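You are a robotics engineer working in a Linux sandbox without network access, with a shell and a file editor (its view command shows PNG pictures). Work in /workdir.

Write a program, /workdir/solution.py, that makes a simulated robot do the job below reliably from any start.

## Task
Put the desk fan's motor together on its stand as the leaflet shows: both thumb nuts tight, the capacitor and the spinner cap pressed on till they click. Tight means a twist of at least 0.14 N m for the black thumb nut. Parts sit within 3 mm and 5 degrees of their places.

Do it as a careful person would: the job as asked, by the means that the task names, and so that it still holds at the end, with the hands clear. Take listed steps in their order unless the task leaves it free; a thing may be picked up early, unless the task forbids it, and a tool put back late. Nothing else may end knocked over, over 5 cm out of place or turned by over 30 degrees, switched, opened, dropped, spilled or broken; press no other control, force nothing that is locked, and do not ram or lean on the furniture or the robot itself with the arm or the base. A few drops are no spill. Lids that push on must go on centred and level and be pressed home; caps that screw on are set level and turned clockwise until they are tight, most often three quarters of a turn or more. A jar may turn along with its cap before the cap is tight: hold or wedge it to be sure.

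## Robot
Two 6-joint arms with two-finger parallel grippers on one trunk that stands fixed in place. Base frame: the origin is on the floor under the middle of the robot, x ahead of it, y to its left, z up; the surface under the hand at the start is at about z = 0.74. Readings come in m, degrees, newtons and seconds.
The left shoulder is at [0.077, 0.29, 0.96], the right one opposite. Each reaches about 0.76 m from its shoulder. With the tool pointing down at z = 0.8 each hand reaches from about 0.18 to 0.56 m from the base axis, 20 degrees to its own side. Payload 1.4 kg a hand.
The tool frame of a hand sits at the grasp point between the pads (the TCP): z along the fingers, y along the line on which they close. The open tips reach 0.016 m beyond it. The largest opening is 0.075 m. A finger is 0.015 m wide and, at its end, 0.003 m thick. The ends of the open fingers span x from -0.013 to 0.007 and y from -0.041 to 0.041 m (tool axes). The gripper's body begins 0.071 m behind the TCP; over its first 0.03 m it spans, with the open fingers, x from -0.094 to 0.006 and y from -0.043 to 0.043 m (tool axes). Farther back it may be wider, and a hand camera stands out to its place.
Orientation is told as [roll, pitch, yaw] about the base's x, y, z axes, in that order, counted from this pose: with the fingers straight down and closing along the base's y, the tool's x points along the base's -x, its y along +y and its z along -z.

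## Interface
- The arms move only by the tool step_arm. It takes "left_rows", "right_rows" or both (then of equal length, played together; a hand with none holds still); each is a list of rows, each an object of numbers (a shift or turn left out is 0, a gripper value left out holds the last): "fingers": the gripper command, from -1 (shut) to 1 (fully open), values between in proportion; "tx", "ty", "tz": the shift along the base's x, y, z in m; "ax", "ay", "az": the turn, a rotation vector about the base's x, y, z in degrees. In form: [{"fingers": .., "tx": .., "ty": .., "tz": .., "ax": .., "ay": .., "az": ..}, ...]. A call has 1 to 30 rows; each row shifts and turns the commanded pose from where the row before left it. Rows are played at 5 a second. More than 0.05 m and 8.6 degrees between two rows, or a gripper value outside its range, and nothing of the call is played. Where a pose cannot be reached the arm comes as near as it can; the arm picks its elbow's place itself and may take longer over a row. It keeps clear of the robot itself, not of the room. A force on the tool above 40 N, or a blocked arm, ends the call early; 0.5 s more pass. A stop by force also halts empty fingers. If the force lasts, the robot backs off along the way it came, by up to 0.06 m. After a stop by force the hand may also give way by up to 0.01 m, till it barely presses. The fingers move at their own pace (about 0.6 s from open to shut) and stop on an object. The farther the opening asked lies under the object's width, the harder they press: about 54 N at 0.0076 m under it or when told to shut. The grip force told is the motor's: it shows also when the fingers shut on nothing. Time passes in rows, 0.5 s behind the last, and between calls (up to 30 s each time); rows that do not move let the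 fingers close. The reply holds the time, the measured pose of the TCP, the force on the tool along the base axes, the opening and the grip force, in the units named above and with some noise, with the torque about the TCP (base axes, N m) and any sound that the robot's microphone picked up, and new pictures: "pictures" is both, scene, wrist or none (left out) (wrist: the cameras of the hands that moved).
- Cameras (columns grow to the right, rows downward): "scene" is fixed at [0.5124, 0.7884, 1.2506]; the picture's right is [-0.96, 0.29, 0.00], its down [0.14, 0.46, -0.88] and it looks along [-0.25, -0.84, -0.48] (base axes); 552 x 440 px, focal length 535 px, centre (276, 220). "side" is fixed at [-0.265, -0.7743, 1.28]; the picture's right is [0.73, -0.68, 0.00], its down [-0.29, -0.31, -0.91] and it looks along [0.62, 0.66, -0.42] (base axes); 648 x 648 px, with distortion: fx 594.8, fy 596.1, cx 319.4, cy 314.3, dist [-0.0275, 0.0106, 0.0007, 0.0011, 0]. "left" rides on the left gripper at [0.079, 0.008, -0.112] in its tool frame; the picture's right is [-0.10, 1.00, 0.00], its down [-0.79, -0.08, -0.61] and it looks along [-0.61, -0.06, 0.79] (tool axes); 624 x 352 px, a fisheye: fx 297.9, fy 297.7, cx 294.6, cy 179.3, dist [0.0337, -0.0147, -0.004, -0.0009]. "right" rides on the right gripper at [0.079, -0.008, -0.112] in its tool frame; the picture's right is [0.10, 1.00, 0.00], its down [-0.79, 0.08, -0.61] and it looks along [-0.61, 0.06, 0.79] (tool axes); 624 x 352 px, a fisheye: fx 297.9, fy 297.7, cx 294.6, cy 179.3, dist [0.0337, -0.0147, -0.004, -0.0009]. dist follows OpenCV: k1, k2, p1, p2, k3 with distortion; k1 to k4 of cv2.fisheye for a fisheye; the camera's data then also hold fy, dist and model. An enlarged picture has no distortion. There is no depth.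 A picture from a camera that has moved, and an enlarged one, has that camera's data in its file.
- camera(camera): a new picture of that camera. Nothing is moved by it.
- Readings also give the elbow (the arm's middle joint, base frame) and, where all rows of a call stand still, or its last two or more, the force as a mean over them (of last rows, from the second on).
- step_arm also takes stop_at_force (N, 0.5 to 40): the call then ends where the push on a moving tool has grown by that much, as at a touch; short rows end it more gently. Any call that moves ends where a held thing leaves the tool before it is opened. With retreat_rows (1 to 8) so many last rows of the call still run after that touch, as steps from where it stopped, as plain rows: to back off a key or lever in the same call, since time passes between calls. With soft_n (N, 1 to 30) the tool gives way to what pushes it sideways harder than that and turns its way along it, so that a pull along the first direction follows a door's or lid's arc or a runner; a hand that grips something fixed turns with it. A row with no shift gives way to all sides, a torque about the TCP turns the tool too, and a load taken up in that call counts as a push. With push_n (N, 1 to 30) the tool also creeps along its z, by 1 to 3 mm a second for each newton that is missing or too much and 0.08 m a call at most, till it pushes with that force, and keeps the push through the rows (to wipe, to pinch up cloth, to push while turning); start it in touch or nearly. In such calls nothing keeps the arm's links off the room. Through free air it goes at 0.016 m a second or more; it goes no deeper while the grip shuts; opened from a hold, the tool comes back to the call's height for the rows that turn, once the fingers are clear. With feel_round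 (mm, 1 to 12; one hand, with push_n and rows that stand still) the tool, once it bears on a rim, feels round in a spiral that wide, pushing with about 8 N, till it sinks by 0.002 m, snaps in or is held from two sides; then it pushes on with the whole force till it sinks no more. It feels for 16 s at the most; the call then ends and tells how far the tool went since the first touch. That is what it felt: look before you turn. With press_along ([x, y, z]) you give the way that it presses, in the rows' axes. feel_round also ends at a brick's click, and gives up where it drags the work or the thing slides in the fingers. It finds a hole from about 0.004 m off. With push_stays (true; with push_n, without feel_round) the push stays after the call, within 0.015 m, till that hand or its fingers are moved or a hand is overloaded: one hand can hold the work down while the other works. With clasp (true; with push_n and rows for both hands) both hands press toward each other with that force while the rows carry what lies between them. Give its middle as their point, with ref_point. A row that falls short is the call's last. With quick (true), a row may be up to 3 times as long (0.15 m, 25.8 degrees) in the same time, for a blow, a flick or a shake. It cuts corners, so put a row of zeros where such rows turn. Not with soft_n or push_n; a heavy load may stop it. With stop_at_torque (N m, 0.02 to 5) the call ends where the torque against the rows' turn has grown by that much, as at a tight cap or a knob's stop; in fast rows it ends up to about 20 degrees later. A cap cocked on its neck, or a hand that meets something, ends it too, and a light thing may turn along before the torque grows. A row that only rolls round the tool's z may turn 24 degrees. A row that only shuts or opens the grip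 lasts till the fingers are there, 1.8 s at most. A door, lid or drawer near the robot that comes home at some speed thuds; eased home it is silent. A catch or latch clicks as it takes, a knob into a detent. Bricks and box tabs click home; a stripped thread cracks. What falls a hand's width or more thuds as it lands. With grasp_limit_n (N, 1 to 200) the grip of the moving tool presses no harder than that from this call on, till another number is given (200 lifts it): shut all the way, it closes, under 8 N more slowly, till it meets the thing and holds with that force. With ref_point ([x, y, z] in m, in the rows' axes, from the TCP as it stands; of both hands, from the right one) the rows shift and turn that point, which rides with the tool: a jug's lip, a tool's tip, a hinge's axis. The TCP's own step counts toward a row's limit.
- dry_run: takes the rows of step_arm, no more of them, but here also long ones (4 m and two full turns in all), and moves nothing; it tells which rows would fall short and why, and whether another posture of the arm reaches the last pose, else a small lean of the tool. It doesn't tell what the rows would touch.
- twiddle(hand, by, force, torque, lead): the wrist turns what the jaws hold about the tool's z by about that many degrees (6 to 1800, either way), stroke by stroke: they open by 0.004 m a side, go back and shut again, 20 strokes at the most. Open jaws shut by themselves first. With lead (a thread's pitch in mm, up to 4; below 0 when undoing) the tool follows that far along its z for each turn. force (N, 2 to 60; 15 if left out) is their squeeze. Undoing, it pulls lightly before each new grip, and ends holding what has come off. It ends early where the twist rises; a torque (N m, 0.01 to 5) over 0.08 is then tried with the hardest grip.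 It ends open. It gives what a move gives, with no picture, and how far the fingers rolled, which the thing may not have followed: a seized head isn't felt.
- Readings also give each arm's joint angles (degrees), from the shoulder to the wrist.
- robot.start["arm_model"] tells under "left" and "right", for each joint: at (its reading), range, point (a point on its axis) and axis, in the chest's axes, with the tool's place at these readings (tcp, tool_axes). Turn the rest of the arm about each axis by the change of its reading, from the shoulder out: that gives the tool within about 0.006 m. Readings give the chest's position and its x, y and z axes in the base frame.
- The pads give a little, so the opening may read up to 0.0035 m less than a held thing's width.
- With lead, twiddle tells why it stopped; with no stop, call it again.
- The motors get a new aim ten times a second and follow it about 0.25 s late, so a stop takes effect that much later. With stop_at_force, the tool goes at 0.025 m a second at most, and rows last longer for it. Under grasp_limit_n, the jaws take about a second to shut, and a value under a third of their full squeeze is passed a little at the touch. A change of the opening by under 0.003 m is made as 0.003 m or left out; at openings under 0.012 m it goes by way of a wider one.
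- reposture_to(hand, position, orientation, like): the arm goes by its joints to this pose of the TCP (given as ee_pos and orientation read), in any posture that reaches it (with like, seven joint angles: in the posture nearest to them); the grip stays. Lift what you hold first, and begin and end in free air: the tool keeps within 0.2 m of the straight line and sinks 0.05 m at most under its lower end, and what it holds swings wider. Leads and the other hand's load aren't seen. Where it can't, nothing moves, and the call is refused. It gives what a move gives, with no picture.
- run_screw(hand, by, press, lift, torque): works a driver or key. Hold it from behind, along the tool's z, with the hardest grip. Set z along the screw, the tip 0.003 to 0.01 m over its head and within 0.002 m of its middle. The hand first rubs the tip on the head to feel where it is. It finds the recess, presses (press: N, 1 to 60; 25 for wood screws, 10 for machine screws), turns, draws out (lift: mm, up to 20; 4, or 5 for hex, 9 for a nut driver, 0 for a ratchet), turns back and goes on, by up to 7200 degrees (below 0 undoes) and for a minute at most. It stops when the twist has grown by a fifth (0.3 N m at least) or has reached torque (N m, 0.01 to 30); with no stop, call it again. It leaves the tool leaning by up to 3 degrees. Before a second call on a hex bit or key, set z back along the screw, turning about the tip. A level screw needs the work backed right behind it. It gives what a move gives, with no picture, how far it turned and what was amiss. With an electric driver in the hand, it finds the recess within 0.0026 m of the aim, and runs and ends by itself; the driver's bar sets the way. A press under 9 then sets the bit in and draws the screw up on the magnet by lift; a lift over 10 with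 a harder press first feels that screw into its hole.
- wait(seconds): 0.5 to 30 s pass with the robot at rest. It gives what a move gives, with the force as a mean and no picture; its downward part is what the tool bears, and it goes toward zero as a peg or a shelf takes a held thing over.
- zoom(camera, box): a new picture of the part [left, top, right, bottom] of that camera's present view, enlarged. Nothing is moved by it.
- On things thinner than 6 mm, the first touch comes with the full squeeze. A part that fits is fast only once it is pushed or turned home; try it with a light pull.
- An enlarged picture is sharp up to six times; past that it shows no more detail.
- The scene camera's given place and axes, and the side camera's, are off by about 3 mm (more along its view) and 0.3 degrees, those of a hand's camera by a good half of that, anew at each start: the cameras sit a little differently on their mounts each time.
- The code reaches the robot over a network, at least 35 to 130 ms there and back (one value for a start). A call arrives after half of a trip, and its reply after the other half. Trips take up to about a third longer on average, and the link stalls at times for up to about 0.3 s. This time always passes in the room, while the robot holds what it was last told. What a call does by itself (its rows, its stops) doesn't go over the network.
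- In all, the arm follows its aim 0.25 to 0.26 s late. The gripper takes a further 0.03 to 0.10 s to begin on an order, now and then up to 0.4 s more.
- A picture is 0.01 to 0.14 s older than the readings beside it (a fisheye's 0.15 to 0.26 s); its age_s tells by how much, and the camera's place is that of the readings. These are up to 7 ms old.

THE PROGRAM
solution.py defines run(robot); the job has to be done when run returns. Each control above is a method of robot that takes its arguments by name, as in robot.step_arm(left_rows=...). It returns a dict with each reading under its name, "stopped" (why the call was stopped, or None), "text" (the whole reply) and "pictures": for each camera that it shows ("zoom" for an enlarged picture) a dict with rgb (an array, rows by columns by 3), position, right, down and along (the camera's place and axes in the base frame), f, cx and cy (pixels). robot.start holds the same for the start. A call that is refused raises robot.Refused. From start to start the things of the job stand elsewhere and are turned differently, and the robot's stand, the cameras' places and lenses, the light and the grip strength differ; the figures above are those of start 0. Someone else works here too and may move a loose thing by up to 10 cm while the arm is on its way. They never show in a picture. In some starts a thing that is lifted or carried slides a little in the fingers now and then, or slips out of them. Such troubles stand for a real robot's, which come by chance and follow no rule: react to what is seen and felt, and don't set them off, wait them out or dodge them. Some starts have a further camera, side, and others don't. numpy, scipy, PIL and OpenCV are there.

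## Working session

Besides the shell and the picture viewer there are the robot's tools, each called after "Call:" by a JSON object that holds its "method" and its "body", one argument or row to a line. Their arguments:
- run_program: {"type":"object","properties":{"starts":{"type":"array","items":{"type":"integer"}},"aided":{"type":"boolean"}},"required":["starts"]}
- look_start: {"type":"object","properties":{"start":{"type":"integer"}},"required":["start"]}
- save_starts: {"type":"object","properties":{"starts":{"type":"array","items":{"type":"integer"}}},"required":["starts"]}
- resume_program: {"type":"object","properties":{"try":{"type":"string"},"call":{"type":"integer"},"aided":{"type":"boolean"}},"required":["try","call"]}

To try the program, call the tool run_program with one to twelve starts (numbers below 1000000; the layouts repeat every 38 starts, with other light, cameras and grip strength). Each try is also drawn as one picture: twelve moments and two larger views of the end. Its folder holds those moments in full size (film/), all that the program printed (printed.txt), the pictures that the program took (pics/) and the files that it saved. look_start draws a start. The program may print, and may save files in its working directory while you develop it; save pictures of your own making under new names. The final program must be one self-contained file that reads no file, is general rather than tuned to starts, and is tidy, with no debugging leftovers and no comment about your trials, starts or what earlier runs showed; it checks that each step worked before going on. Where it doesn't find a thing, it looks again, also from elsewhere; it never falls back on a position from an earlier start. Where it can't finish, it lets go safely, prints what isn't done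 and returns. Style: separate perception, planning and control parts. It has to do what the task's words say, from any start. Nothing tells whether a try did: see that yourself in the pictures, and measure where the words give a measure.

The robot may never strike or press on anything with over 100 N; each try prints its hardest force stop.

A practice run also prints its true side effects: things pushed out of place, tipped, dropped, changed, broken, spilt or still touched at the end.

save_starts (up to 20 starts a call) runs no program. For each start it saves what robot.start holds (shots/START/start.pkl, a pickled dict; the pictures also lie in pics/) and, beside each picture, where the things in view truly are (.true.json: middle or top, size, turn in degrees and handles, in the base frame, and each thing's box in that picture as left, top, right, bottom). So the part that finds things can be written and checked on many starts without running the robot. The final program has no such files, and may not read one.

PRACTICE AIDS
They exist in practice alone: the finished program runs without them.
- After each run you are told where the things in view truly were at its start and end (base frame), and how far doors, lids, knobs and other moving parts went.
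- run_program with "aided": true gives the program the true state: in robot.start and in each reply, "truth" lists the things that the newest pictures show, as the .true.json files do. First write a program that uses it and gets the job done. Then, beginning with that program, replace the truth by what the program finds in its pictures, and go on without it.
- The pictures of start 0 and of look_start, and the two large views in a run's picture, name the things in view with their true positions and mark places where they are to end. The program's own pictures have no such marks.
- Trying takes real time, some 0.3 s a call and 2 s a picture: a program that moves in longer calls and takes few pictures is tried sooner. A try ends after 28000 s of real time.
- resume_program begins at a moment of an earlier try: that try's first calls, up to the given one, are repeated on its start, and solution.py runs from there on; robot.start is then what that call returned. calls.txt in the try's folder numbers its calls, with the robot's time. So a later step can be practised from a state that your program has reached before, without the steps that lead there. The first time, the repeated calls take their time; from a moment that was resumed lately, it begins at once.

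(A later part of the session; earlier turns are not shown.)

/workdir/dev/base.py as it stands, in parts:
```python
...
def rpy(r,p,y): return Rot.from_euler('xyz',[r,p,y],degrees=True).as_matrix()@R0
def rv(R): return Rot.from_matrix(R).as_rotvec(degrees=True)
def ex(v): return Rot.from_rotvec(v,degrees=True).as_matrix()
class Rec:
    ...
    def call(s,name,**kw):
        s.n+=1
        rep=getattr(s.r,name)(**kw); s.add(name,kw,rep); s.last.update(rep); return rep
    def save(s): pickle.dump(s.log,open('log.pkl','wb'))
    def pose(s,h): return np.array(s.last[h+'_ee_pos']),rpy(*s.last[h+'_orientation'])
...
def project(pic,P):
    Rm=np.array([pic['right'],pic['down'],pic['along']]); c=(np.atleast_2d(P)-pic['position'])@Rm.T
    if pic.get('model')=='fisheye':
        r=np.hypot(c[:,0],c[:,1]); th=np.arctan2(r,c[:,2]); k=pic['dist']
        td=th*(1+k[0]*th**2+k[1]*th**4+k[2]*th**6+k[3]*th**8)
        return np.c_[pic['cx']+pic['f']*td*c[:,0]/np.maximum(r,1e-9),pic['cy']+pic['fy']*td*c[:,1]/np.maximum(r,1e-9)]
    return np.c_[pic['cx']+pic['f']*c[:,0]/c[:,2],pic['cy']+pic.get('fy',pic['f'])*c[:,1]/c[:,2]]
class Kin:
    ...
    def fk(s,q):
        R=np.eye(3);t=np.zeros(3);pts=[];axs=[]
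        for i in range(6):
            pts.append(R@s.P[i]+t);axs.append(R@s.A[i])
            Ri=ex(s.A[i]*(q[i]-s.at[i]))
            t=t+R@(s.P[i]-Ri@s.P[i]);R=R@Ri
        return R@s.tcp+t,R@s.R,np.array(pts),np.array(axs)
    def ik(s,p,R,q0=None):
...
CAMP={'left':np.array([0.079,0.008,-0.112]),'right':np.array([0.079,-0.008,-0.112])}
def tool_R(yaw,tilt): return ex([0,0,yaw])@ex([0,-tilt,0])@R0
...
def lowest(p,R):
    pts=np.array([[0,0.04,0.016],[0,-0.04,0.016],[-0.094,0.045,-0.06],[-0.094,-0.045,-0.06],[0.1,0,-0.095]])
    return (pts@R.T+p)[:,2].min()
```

```bash
cd /workdir && cat > dev/e4.py <<'E'
def run(robot):
    r=Rec(robot); T={}; t00=time.time()
    for t in robot.start['truth']: T.setdefault(t['name'],[]).append(t)
    K={h:Kin(robot.start['arm_model'][h]) for h in ('left','right')}
    cmd={h:r.pose(h) for h in K}; rng=np.random.default_rng(int(abs(robot.start['left_ee_pos'][0])*1e4)); data=[]
    def Q(h): return K[h].ik(*r.pose(h),np.array(r.last[h+'_joint angles'])[Kin.J])[0]
    def play(h,qs,hold=0,**kw):
        rows=[]
        for q in qs:
            p,R=K[h].fk(q)[:2]; p0,Rc=cmd[h]; rows+=r.rows(p-p0,rv(R@Rc.T),n=int(np.ceil(max(np.linalg.norm(p-p0)/0.049,np.linalg.norm(rv(R@Rc.T))/8.5,1e-9)))); cmd[h]=(p,R)
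        rows+=[{}]*hold
        for i in range(0,len(rows),30):
            rep=r.call('step_arm',**{h+'_rows':rows[i:i+30]},**kw)
            if 'reach' in rep['text'] or rep['stopped']: print('SHORT',rep['text'].split('\n')[-1][:100],rep['stopped']); cmd[h]=r.pose(h); return
    def goq(h,q,hold=2):
        q0=K[h].ik(*cmd[h],Q(h))[0]; n=int(np.ceil(np.abs(q-q0).max()/6))+1
        play(h,[q0+(q-q0)*(i+1)/n for i in range(n)],hold)
    def cam(h,p,R):
        pic=dict(robot.start['pictures'][h]); R0_=rpy(*robot.start[h+'_orientation'])
        for k in('right','down','along'): pic[k]=R@R0_.T@pic[k]
        pic['position']=p+R@CAMP[h]; return pic
    c=np.array(T['blue motor stand'][0]['centre'])-[0,0,0.015]
    park={'left':K['left'].ik(np.array([0.27,0.45,0.98]),tool_R(20,0))[0],'right':K['right'].ik(np.array([0.27,-0.45,0.98]),tool_R(-20,0))[0]}
    try:
        for h,o,sg in (('left','right',1),('right','left',-1)):
            goq(o,park[o]); views=[]
            while len(views)<11:
                p=np.array([rng.uniform(.22,.55),sg*rng.uniform(-0.12,.36),rng.uniform(.87,1.0)]); R=ex([0,0,rng.uniform(-120,120)])@ex([rng.normal()*10,0,0])@tool_R(0,rng.uniform(-25,45))
                pic=cam(h,p,R); u=project(pic,c)[0]; d=np.linalg.norm(pic['position']-c)
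                if not(130<u[0]<460 and 45<u[1]<115 and d<0.42 and pic['position'][0]>0.2 and (c-pic['position'])@pic['along']>0 and lowest(p,R)>0.865): continue
                q,e=K[h].ik(p,R)
                pts=np.array([[0,0,0],[-0.094,0.045,-0.06],[-0.094,-0.045,-0.06],[0.1,0,-0.11]])@R.T+p
                if e<1e-4 and pts[:,0].max()<T['small fan parts board'][0]['centre'][0]+0.19 and pts[:,0].min()>0.19: views.append(q)
            while views:
                q0=Q(h); q=views.pop(int(np.argmin([np.abs(v-q0).max() for v in views]))); t0=time.time(); s0=r.last['time_s']; goq(h,q); t1=time.time()
                p,R=r.pose(h); az=np.arctan2(p[1]-0.3*sg,p[0]-0.06); Rc=ex(3.5*np.array([-np.sin(az),np.cos(az),0]))
                pic=cam(h,p,Rc@R); u=project(pic,c)[0]; w=298*0.085/np.linalg.norm(pic['position']-c)+12
                r.call('zoom',camera=h,box=[int(b) for b in [max(0,u[0]-w),max(0,u[1]-w),min(624,u[0]+w),min(352,u[1]+w)]])
                data.append((round(t1-t0,1),round(r.last['time_s']-s0,1),round(time.time()-t1,1)))
        print(time.ctime(t00),time.ctime(),np.sum(data,0))
    finally: r.save()
E
cat dev/base.py dev/e4.py > solution.py
```

```text
(no output)
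```

Call:
{"method": "run_program", "body": {
  "starts": [0,2,6,12,17,34],
  "aided": true
}}

```text
start 0: the program ran to its end; ended at 72 s after 46 calls; force stops 0; side effects: none; picture: runs/007_start0/film.png
truly, at the start (base frame, m): blue motor stand middle [0.4, -0.017, 0.783], turned 69.0 degrees; bronze bush middle [0.361, 0.157, 0.756], turned 90.0 degrees; wound stator middle [0.252, -0.223, 0.763], turned 100.0 degrees; rotor with its shaft middle [0.455, 0.225, 0.804], turned -90.0 degrees; red fibre collar middle [0.433, 0.322, 0.746], turned -2.0 degrees; front motor shell middle [0.2, -0.393, 0.755], turned -174.0 degrees; teal fan blade middle [0.427, -0.38, 0.761], turned 163.0 degrees; black thumb nut middle [0.373, 0.288, 0.754], turned 81.0 degrees; black thumb nut middle [0.325, 0.189, 0.754], turned -90.0 degrees; yellow run capacitor middle [0.26, 0.189, 0.76], turned -90.0 degrees; white spinner cap middle [0.224, 0.306, 0.754], turned 163.0 degrees; small fan parts board middle [0.36, 0.225, 0.752], turned -90.0 degrees; large fan parts board middle [0.365, -0.339, 0.744], turned -94.0 degrees; fan motor leaflet middle [0.651, -0.118, 0.873], turned -91.0 degrees; red t-shirt middle [0.641, 0.239, 0.772], its own corners (two of the hem, then the upper outer ends) [[0.637, 0.318, 0.741], [0.645, 0.246, 0.741], [0.543, 0.19, 0.741], [0.718, 0.294, 0.741]], the middle of its top edge [0.619, 0.155, 0.745], 20% lying open; steel test chassis middle [0.53, 0.1, 1.391], turned -90.0 degrees
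truly, at the end (base frame, m): blue motor stand middle [0.4, -0.017, 0.783], turned 69.0 degrees; bronze bush middle [0.361, 0.157, 0.756], turned 90.0 degrees; wound stator middle [0.252, -0.223, 0.763], turned 100.0 degrees; rotor with its shaft middle [0.455, 0.225, 0.804], turned -90.0 degrees; red fibre collar middle [0.433, 0.322, 0.746], turned -2.0 degrees; front motor shell middle [0.2, -0.393, 0.755], turned -174.0 degrees; teal fan blade middle [0.427, -0.38, 0.761], turned 163.0 degrees; black thumb nut middle [0.373, 0.288, 0.754], turned 81.0 degrees; black thumb nut middle [0.325, 0.189, 0.754], turned -90.0 degrees; yellow run capacitor middle [0.26, 0.189, 0.76], turned -90.0 degrees; white spinner cap middle [0.224, 0.306, 0.754], turned 163.0 degrees; small fan parts board middle [0.36, 0.225, 0.752], turned -90.0 degrees; fan motor leaflet middle [0.651, -0.118, 0.873], turned -91.0 degrees; large fan parts board middle [0.365, -0.339, 0.744], turned -94.0 degrees
truly, parts that move: light switch rocker turns from -7 (shut) to 7 (open) degrees: 7 at the start, 7 to 7 on the way, 7 at the end
Fri Dec 25 08:46:36 2026 Fri Dec 25 08:49:47 2026 [110.   64.1  65.7]

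start 2: the program ran to its end; ended at 77 s after 47 calls; force stops 0; side effects: none; picture: runs/007_start2/film.png
truly, at the start (base frame, m): blue motor stand middle [0.442, -0.073, 0.783], turned 125.0 degrees; bronze bush middle [0.446, 0.213, 0.756], turned 88.0 degrees; wound stator middle [0.316, -0.265, 0.765], turned -88.0 degrees; rotor with its shaft middle [0.505, 0.225, 0.804], turned -90.0 degrees; red fibre collar middle [0.438, 0.163, 0.753], turned -170.0 degrees; front motor shell middle [0.295, -0.396, 0.756], turned -78.0 degrees; teal fan blade middle [0.472, -0.421, 0.759], turned -23.0 degrees; black thumb nut middle [0.282, 0.303, 0.748], turned -152.0 degrees; black thumb nut middle [0.352, 0.183, 0.754], turned -1.0 degrees; yellow run capacitor middle [0.299, 0.203, 0.755], turned -20.0 degrees; white spinner cap middle [0.288, 0.257, 0.758], turned -15.0 degrees; large fan parts board middle [0.418, -0.311, 0.744], turned -88.0 degrees; small fan parts board middle [0.41, 0.225, 0.752], turned -90.0 degrees; fan motor leaflet middle [0.694, -0.101, 0.873], turned -92.0 degrees
truly, at the end (base frame, m): blue motor stand middle [0.442, -0.073, 0.783], turned 125.0 degrees; bronze bush middle [0.446, 0.213, 0.756], turned 88.0 degrees; wound stator middle [0.316, -0.265, 0.765], turned -88.0 degrees; rotor with its shaft middle [0.505, 0.225, 0.804], turned -90.0 degrees; red fibre collar middle [0.438, 0.163, 0.753], turned -170.0 degrees; front motor shell middle [0.295, -0.396, 0.756], turned -78.0 degrees; teal fan blade middle [0.472, -0.421, 0.759], turned -23.0 degrees; black thumb nut middle [0.282, 0.303, 0.748], turned -152.0 degrees; black thumb nut middle [0.352, 0.183, 0.754], turned -1.0 degrees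; yellow run capacitor middle [0.299, 0.203, 0.755], turned -20.0 degrees; white spinner cap middle [0.288, 0.257, 0.758], turned -15.0 degrees; large fan parts board middle [0.418, -0.311, 0.744], turned -88.0 degrees; small fan parts board middle [0.41, 0.225, 0.752], turned -90.0 degrees; fan motor leaflet middle [0.694, -0.101, 0.873], turned -92.0 degrees
Fri Dec 25 08:45:52 2026 Fri Dec 25 08:49:21 2026 [130.8  69.1  63.4]

start 6: the program ran to its end; ended at 69 s after 46 calls; force stops 0; side effects: none; picture: runs/007_start6/film.png
truly, at the start (base frame, m): blue motor stand middle [0.404, -0.011, 0.783], turned 33.0 degrees; bronze bush middle [0.508, 0.298, 0.747], turned -86.0 degrees; wound stator middle [0.264, -0.193, 0.765], turned 164.0 degrees; rotor with its shaft middle [0.455, 0.325, 0.804], turned -90.0 degrees; red fibre collar middle [0.463, 0.386, 0.753], turned -12.0 degrees; front motor shell middle [0.223, -0.307, 0.755], turned -81.0 degrees; teal fan blade middle [0.421, -0.242, 0.761], turned 101.0 degrees; black thumb nut middle [0.34, 0.36, 0.754], turned 146.0 degrees; black thumb nut middle [0.298, 0.317, 0.754], turned -122.0 degrees; yellow run capacitor middle [0.205, 0.296, 0.751], turned 162.0 degrees; white spinner cap middle [0.281, 0.379, 0.758], turned 162.0 degrees; large fan parts board middle [0.36, -0.22, 0.744], turned -90.0 degrees; small fan parts board middle [0.36, 0.325, 0.752], turned -90.0 degrees; fan motor leaflet middle [0.644, 0.004, 0.873], turned -88.0 degrees; red t-shirt middle [0.641, 0.339, 0.772], its own corners (two of the hem, then the upper outer ends) [[0.637, 0.418, 0.741], [0.645, 0.346, 0.741], [0.543, 0.29, 0.741], [0.718, 0.394, 0.741]], the middle of its top edge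 [0.619, 0.255, 0.745], 20% lying open
truly, at the end (base frame, m): blue motor stand middle [0.404, -0.011, 0.783], turned 33.0 degrees; bronze bush middle [0.508, 0.298, 0.747], turned -86.0 degrees; wound stator middle [0.264, -0.193, 0.765], turned 164.0 degrees; rotor with its shaft middle [0.455, 0.325, 0.804], turned -90.0 degrees; red fibre collar middle [0.463, 0.386, 0.753], turned -12.0 degrees; front motor shell middle [0.223, -0.307, 0.755], turned -81.0 degrees; teal fan blade middle [0.421, -0.242, 0.761], turned 101.0 degrees; black thumb nut middle [0.34, 0.36, 0.754], turned 146.0 degrees; black thumb nut middle [0.298, 0.317, 0.754], turned -122.0 degrees; yellow run capacitor middle [0.205, 0.296, 0.751], turned 162.0 degrees; white spinner cap middle [0.281, 0.379, 0.758], turned 162.0 degrees; large fan parts board middle [0.36, -0.22, 0.744], turned -90.0 degrees; small fan parts board middle [0.36, 0.325, 0.752], turned -90.0 degrees; fan motor leaflet middle [0.644, 0.004, 0.873], turned -88.0 degrees; red t-shirt middle [0.641, 0.339, 0.772], its own corners (two of the hem, then the upper outer ends) [[0.637, 0.418, 0.741], [0.645, 0.346, 0.741], [0.543, 0.29, 0.741], [0.718, 0.394, 0.741]], the middle of its top edge [0.619, 0.255, 0.745], 20% lying open
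Fri Dec 25 08:45:53 2026 Fri Dec 25 08:49:16 2026 [120.7  60.6  65.1]

start 12: the program ran to its end; ended at 77 s after 47 calls; force stops 0; side effects: none; picture: runs/007_start12/film.png
truly, at the start (base frame, m): blue motor stand middle [0.38, 0.087, 0.783], turned 176.0 degrees; bronze bush middle [0.36, 0.221, 0.756], turned -60.0 degrees; wound stator middle [0.272, -0.237, 0.765], turned -112.0 degrees; rotor with its shaft middle [0.461, 0.268, 0.804], turned -94.0 degrees; red fibre collar middle [0.439, 0.318, 0.753], turned 8.0 degrees; front motor shell middle [0.281, -0.375, 0.758], turned -78.0 degrees; teal fan blade middle [0.433, -0.312, 0.761], turned -178.0 degrees; black thumb nut middle [0.209, 0.35, 0.746], turned -40.0 degrees; black thumb nut middle [0.218, 0.237, 0.746], turned 84.0 degrees; yellow run capacitor middle [0.268, 0.256, 0.755], turned -20.0 degrees; white spinner cap middle [0.3, 0.337, 0.758], turned -94.0 degrees; small fan parts board middle [0.366, 0.274, 0.752], turned -94.0 degrees; red t-shirt middle [0.641, 0.289, 0.772], its own corners (two of the hem, then the upper outer ends) [[0.637, 0.368, 0.741], [0.645, 0.296, 0.741], [0.543, 0.24, 0.741], [0.718, 0.344, 0.741]], the middle of its top edge [0.619, 0.205, 0.745], 20% lying open; large fan parts board middle [0.371, -0.307, 0.744], turned -92.0 degrees; fan motor leaflet middle [0.637, -0.063, 0.873], turned -89.0 degrees; steel test chassis middle [0.53, 0.15, 1.391], turned -90.0 degrees
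truly, at the end (base frame, m): blue motor stand middle [0.38, 0.087, 0.783], turned 176.0 degrees; bronze bush middle [0.36, 0.221, 0.756], turned -60.0 degrees; wound stator middle [0.272, -0.237, 0.765], turned -112.0 degrees; rotor with its shaft middle [0.461, 0.268, 0.804], turned -94.0 degrees; red fibre collar middle [0.439, 0.318, 0.753], turned 8.0 degrees; front motor shell middle [0.281, -0.375, 0.758], turned -78.0 degrees; teal fan blade middle [0.433, -0.312, 0.761], turned -178.0 degrees; black thumb nut middle [0.209, 0.35, 0.746], turned -40.0 degrees; black thumb nut middle [0.218, 0.237, 0.746], turned 84.0 degrees; yellow run capacitor middle [0.268, 0.256, 0.755], turned -20.0 degrees; white spinner cap middle [0.3, 0.337, 0.758], turned -94.0 degrees; fan motor leaflet middle [0.637, -0.063, 0.873], turned -89.0 degrees; small fan parts board middle [0.366, 0.274, 0.752], turned -94.0 degrees; red t-shirt middle [0.641, 0.289, 0.772], its own corners (two of the hem, then the upper outer ends) [[0.637, 0.368, 0.741], [0.645, 0.296, 0.741], [0.543, 0.24, 0.741], [0.718, 0.344, 0.741]], the middle of its top edge [0.619, 0.205, 0.745], 20% lying open; large fan parts board middle [0.371, -0.307, 0.744], turned -92.0 degrees
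truly, parts that move: light switch rocker turns from -7 (shut) to 7 (open) degrees: 7 at the start, 7 to 7 on the way, 7 at the end
Fri Dec 25 08:46:36 2026 Fri Dec 25 08:50:00 2026 [121.1  66.8  64.4]

start 17: the program ran to its end; ended at 75 s after 46 calls; force stops 0; side effects: none; picture: runs/007_start17/film.png
truly, at the start (base frame, m): blue motor stand middle [0.444, 0.091, 0.783], turned 78.0 degrees; bronze bush middle [0.262, 0.31, 0.748], turned -148.0 degrees; wound stator middle [0.287, -0.181, 0.765], turned -10.0 degrees; rotor with its shaft middle [0.505, 0.275, 0.804], turned -90.0 degrees; red fibre collar middle [0.498, 0.211, 0.753], turned 46.0 degrees; front motor shell middle [0.305, -0.36, 0.756], turned -81.0 degrees; teal fan blade middle [0.473, -0.242, 0.761], turned 159.0 degrees; black thumb nut middle [0.387, 0.356, 0.746], turned 27.0 degrees; black thumb nut middle [0.375, 0.239, 0.754], turned -90.0 degrees; yellow run capacitor middle [0.26, 0.214, 0.751], turned -171.0 degrees; white spinner cap middle [0.328, 0.337, 0.758], turned -17.0 degrees; small fan parts board middle [0.41, 0.275, 0.752], turned -90.0 degrees; large fan parts board middle [0.405, -0.274, 0.744], turned -94.0 degrees; red t-shirt middle [0.691, 0.289, 0.772], its own corners (two of the hem, then the upper outer ends) [[0.687, 0.368, 0.741], [0.695, 0.296, 0.741], [0.593, 0.24, 0.741], [0.768, 0.344, 0.741]], the middle of its top edge [0.669, 0.205, 0.745], 20% lying open
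truly, at the end (base frame, m): blue motor stand middle [0.444, 0.091, 0.783], turned 78.0 degrees; bronze bush middle [0.262, 0.31, 0.748], turned -148.0 degrees; wound stator middle [0.287, -0.181, 0.765], turned -10.0 degrees; rotor with its shaft middle [0.505, 0.275, 0.804], turned -90.0 degrees; red fibre collar middle [0.498, 0.211, 0.753], turned 46.0 degrees; front motor shell middle [0.305, -0.36, 0.756], turned -81.0 degrees; teal fan blade middle [0.473, -0.242, 0.761], turned 159.0 degrees; black thumb nut middle [0.387, 0.356, 0.746], turned 27.0 degrees; black thumb nut middle [0.375, 0.239, 0.754], turned -90.0 degrees; yellow run capacitor middle [0.26, 0.214, 0.751], turned -171.0 degrees; white spinner cap middle [0.328, 0.337, 0.758], turned -17.0 degrees; small fan parts board middle [0.41, 0.275, 0.752], turned -90.0 degrees; fan motor leaflet middle [0.696, -0.055, 0.873], turned -91.0 degrees; red t-shirt middle [0.691, 0.289, 0.772], its own corners (two of the hem, then the upper outer ends) [[0.687, 0.368, 0.741], [0.695, 0.296, 0.741], [0.593, 0.24, 0.741], [0.768, 0.344, 0.741]], the middle of its top edge [0.669, 0.205, 0.745], 20% lying open; large fan parts board middle [0.405, -0.274, 0.744], turned -94.0 degrees
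truly, parts that move: light switch rocker turns from -7 (shut) to 7 (open) degrees: 7 at the start, 7 to 7 on the way, 7 at the end
Fri Dec 25 08:45:50 2026 Fri Dec 25 08:49:08 2026 [117.9  66.2  61.9]

start 34: the program ran to its end; ended at 72 s after 46 calls; force stops 0; side effects: none; picture: runs/007_start34/film.png
truly, at the start (base frame, m): blue motor stand middle [0.444, -0.017, 0.783], turned 10.0 degrees; bronze bush middle [0.404, 0.336, 0.756], turned -173.0 degrees; wound stator middle [0.263, -0.186, 0.765], turned 70.0 degrees; rotor with its shaft middle [0.455, 0.275, 0.804], turned -90.0 degrees; red fibre collar middle [0.492, 0.226, 0.753], turned -60.0 degrees; front motor shell middle [0.261, -0.329, 0.758], turned 107.0 degrees; teal fan blade middle [0.424, -0.31, 0.761], turned -164.0 degrees; black thumb nut middle [0.207, 0.339, 0.746], turned 147.0 degrees; black thumb nut middle [0.295, 0.274, 0.754], turned -77.0 degrees; yellow run capacitor middle [0.26, 0.239, 0.76], turned -90.0 degrees; white spinner cap middle [0.187, 0.305, 0.751], turned 40.0 degrees; large fan parts board middle [0.352, -0.263, 0.744], turned -87.0 degrees; small fan parts board middle [0.36, 0.275, 0.752], turned -90.0 degrees; fan motor leaflet middle [0.651, -0.049, 0.873], turned -90.0 degrees; steel test chassis middle [0.53, 0.15, 1.391], turned -90.0 degrees; red t-shirt middle [0.641, 0.289, 0.772], its own corners (two of the hem, then the upper outer ends) [[0.637, 0.368, 0.741], [0.645, 0.296, 0.741], [0.543, 0.24, 0.741], [0.718, 0.344, 0.741]], the middle of its top edge [0.619, 0.205, 0.745], 20% lying open
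truly, at the end (base frame, m): blue motor stand middle [0.444, -0.017, 0.783], turned 10.0 degrees; bronze bush middle [0.404, 0.336, 0.756], turned -173.0 degrees; wound stator middle [0.263, -0.186, 0.765], turned 70.0 degrees; rotor with its shaft middle [0.455, 0.275, 0.804], turned -90.0 degrees; red fibre collar middle [0.492, 0.226, 0.753], turned -60.0 degrees; front motor shell middle [0.261, -0.329, 0.758], turned 107.0 degrees; teal fan blade middle [0.424, -0.31, 0.761], turned -164.0 degrees; black thumb nut middle [0.207, 0.339, 0.746], turned 147.0 degrees; black thumb nut middle [0.295, 0.274, 0.754], turned -77.0 degrees; yellow run capacitor middle [0.26, 0.239, 0.76], turned -90.0 degrees; white spinner cap middle [0.187, 0.305, 0.751], turned 40.0 degrees; small fan parts board middle [0.36, 0.275, 0.752], turned -90.0 degrees; fan motor leaflet middle [0.651, -0.049, 0.873], turned -90.0 degrees; red t-shirt middle [0.641, 0.289, 0.772], its own corners (two of the hem, then the upper outer ends) [[0.637, 0.368, 0.741], [0.645, 0.296, 0.741], [0.543, 0.24, 0.741], [0.718, 0.344, 0.741]], the middle of its top edge [0.619, 0.205, 0.745], 20% lying open; large fan parts board middle [0.352, -0.263, 0.744], turned -87.0 degrees; steel test chassis middle [0.53, 0.15, 1.391], turned -90.0 degrees
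Fri Dec 25 08:45:53 2026 Fri Dec 25 08:49:10 2026 [115.4  64.3  67.8]
```

```bash
cd /workdir; ls runs
```

```text
003_start0
004_start0
005_start0
006_start4
007_start0
007_start12
007_start17
007_start2
007_start34
007_start6
```

```bash
cd /workdir && ls -la . src dev runs | head -120 && wc -l src/* dev/*.py
```

```text
.:
total 44
drwxr-xr-x  9 agent agent 4096 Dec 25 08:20 .
drwxr-xr-x 22 root  root  4096 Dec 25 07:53 ..
drwxr-xr-x  2 agent agent 4096 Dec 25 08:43 dev
drwxr-xr-x  2 agent agent 4096 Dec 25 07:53 pics
drwxr-xr-x 12 agent agent 4096 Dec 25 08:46 runs
drwxr-xr-x 40 agent agent 4096 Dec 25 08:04 shots
-rw-r--r--  1 agent agent 6826 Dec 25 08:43 solution.py
drwxr-xr-x  2 agent agent 4096 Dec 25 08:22 src
drwxr-xr-x  3 agent agent 4096 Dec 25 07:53 start0
drwxr-xr-x  2 agent agent 4096 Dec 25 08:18 v

dev:
total 168
drwxr-xr-x 2 agent agent  4096 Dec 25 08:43 .
drwxr-xr-x 9 agent agent  4096 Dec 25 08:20 ..
-rw-r--r-- 1 agent agent  1895 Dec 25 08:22 ba.py
-rw-r--r-- 1 agent agent  3766 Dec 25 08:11 base.py
-rw-r--r-- 1 agent agent   671 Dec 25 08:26 bush.pkl
-rw-r--r-- 1 agent agent   694 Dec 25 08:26 capac.pkl
-rw-r--r-- 1 agent agent   671 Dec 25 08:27 collar.pkl
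-rw-r--r-- 1 agent agent  1152 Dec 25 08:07 e1.py
-rw-r--r-- 1 agent agent  2136 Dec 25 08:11 e2.py
-rw-r--r-- 1 agent agent  3706 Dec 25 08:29 e3.py
-rw-r--r-- 1 agent agent  3060 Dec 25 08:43 e4.py
-rw-r--r-- 1 agent agent   968 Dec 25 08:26 err0.py
-rw-r--r-- 1 agent agent   831 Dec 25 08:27 hub.pkl
-rw-r--r-- 1 agent agent   728 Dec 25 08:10 kin0.py
-rw-r--r-- 1 agent agent  1123 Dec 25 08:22 lib.py
-rw-r--r-- 1 agent agent  3215 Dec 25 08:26 m_parts.py
-rw-r--r-- 1 agent agent  1814 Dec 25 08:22 m_stand.py
-rw-r--r-- 1 agent agent   624 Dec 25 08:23 m_stand2.py
-rw-r--r-- 1 agent agent   916 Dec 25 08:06 mont.py
-rw-r--r-- 1 agent agent   671 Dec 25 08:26 nut.pkl
-rw-r--r-- 1 agent agent   773 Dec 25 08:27 rotor.pkl
-rw-r--r-- 1 agent agent   889 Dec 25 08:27 shell.pkl
-rw-r--r-- 1 agent agent   580 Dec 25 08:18 showlog.py
-rw-r--r-- 1 agent agent  1873 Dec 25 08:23 stand.pkl
-rw-r--r-- 1 agent agent  1876 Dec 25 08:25 stand2.pkl
-rw-r--r-- 1 agent agent   900 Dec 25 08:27 stator.pkl
-rw-r--r-- 1 agent agent   494 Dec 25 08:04 summ.py
-rw-r--r-- 1 agent agent 52083 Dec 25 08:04 summ.txt
-rw-r--r-- 1 agent agent   897 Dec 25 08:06 summ2.py
-rw-r--r-- 1 agent agent  2052 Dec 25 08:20 tri.py

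runs:
total 48
drwxr-xr-x 12 agent agent 4096 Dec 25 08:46 .
drwxr-xr-x  9 agent agent 4096 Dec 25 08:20 ..
drwxr-xr-x  4 agent agent 4096 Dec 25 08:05 003_start0
drwxr-xr-x  4 agent agent 4096 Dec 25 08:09 004_start0
drwxr-xr-x  4 agent agent 4096 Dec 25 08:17 005_start0
drwxr-xr-x  4 agent agent 4096 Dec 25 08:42 006_start4
drwxr-xr-x  4 agent agent 4096 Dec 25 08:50 007_start0
drwxr-xr-x  4 agent agent 4096 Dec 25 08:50 007_start12
drwxr-xr-x  4 agent agent 4096 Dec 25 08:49 007_start17
drwxr-xr-x  4 agent agent 4096 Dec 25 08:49 007_start2
drwxr-xr-x  4 agent agent 4096 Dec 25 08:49 007_start34
drwxr-xr-x  4 agent agent 4096 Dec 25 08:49 007_start6

src:
total 32
drwxr-xr-x 2 agent agent  4096 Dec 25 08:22 .
drwxr-xr-x 9 agent agent  4096 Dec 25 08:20 ..
-rw-r--r-- 1 agent agent  2817 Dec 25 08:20 00_head.py
-rw-r--r-- 1 agent agent  6186 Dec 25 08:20 10_solid.py
-rw-r--r-- 1 agent agent 11705 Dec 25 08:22 20_fit.py
  103 src/00_head.py
  131 src/10_solid.py
  219 src/20_fit.py
   34 dev/ba.py
   67 dev/base.py
   22 dev/e1.py
   34 dev/e2.py
   61 dev/e3.py
   41 dev/e4.py
   17 dev/err0.py
   19 dev/kin0.py
   22 dev/lib.py
   30 dev/m_parts.py
   28 dev/m_stand.py
    9 dev/m_stand2.py
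   17 dev/mont.py
    9 dev/showlog.py
    7 dev/summ.py
   15 dev/summ2.py
   34 dev/tri.py
  919 total
```

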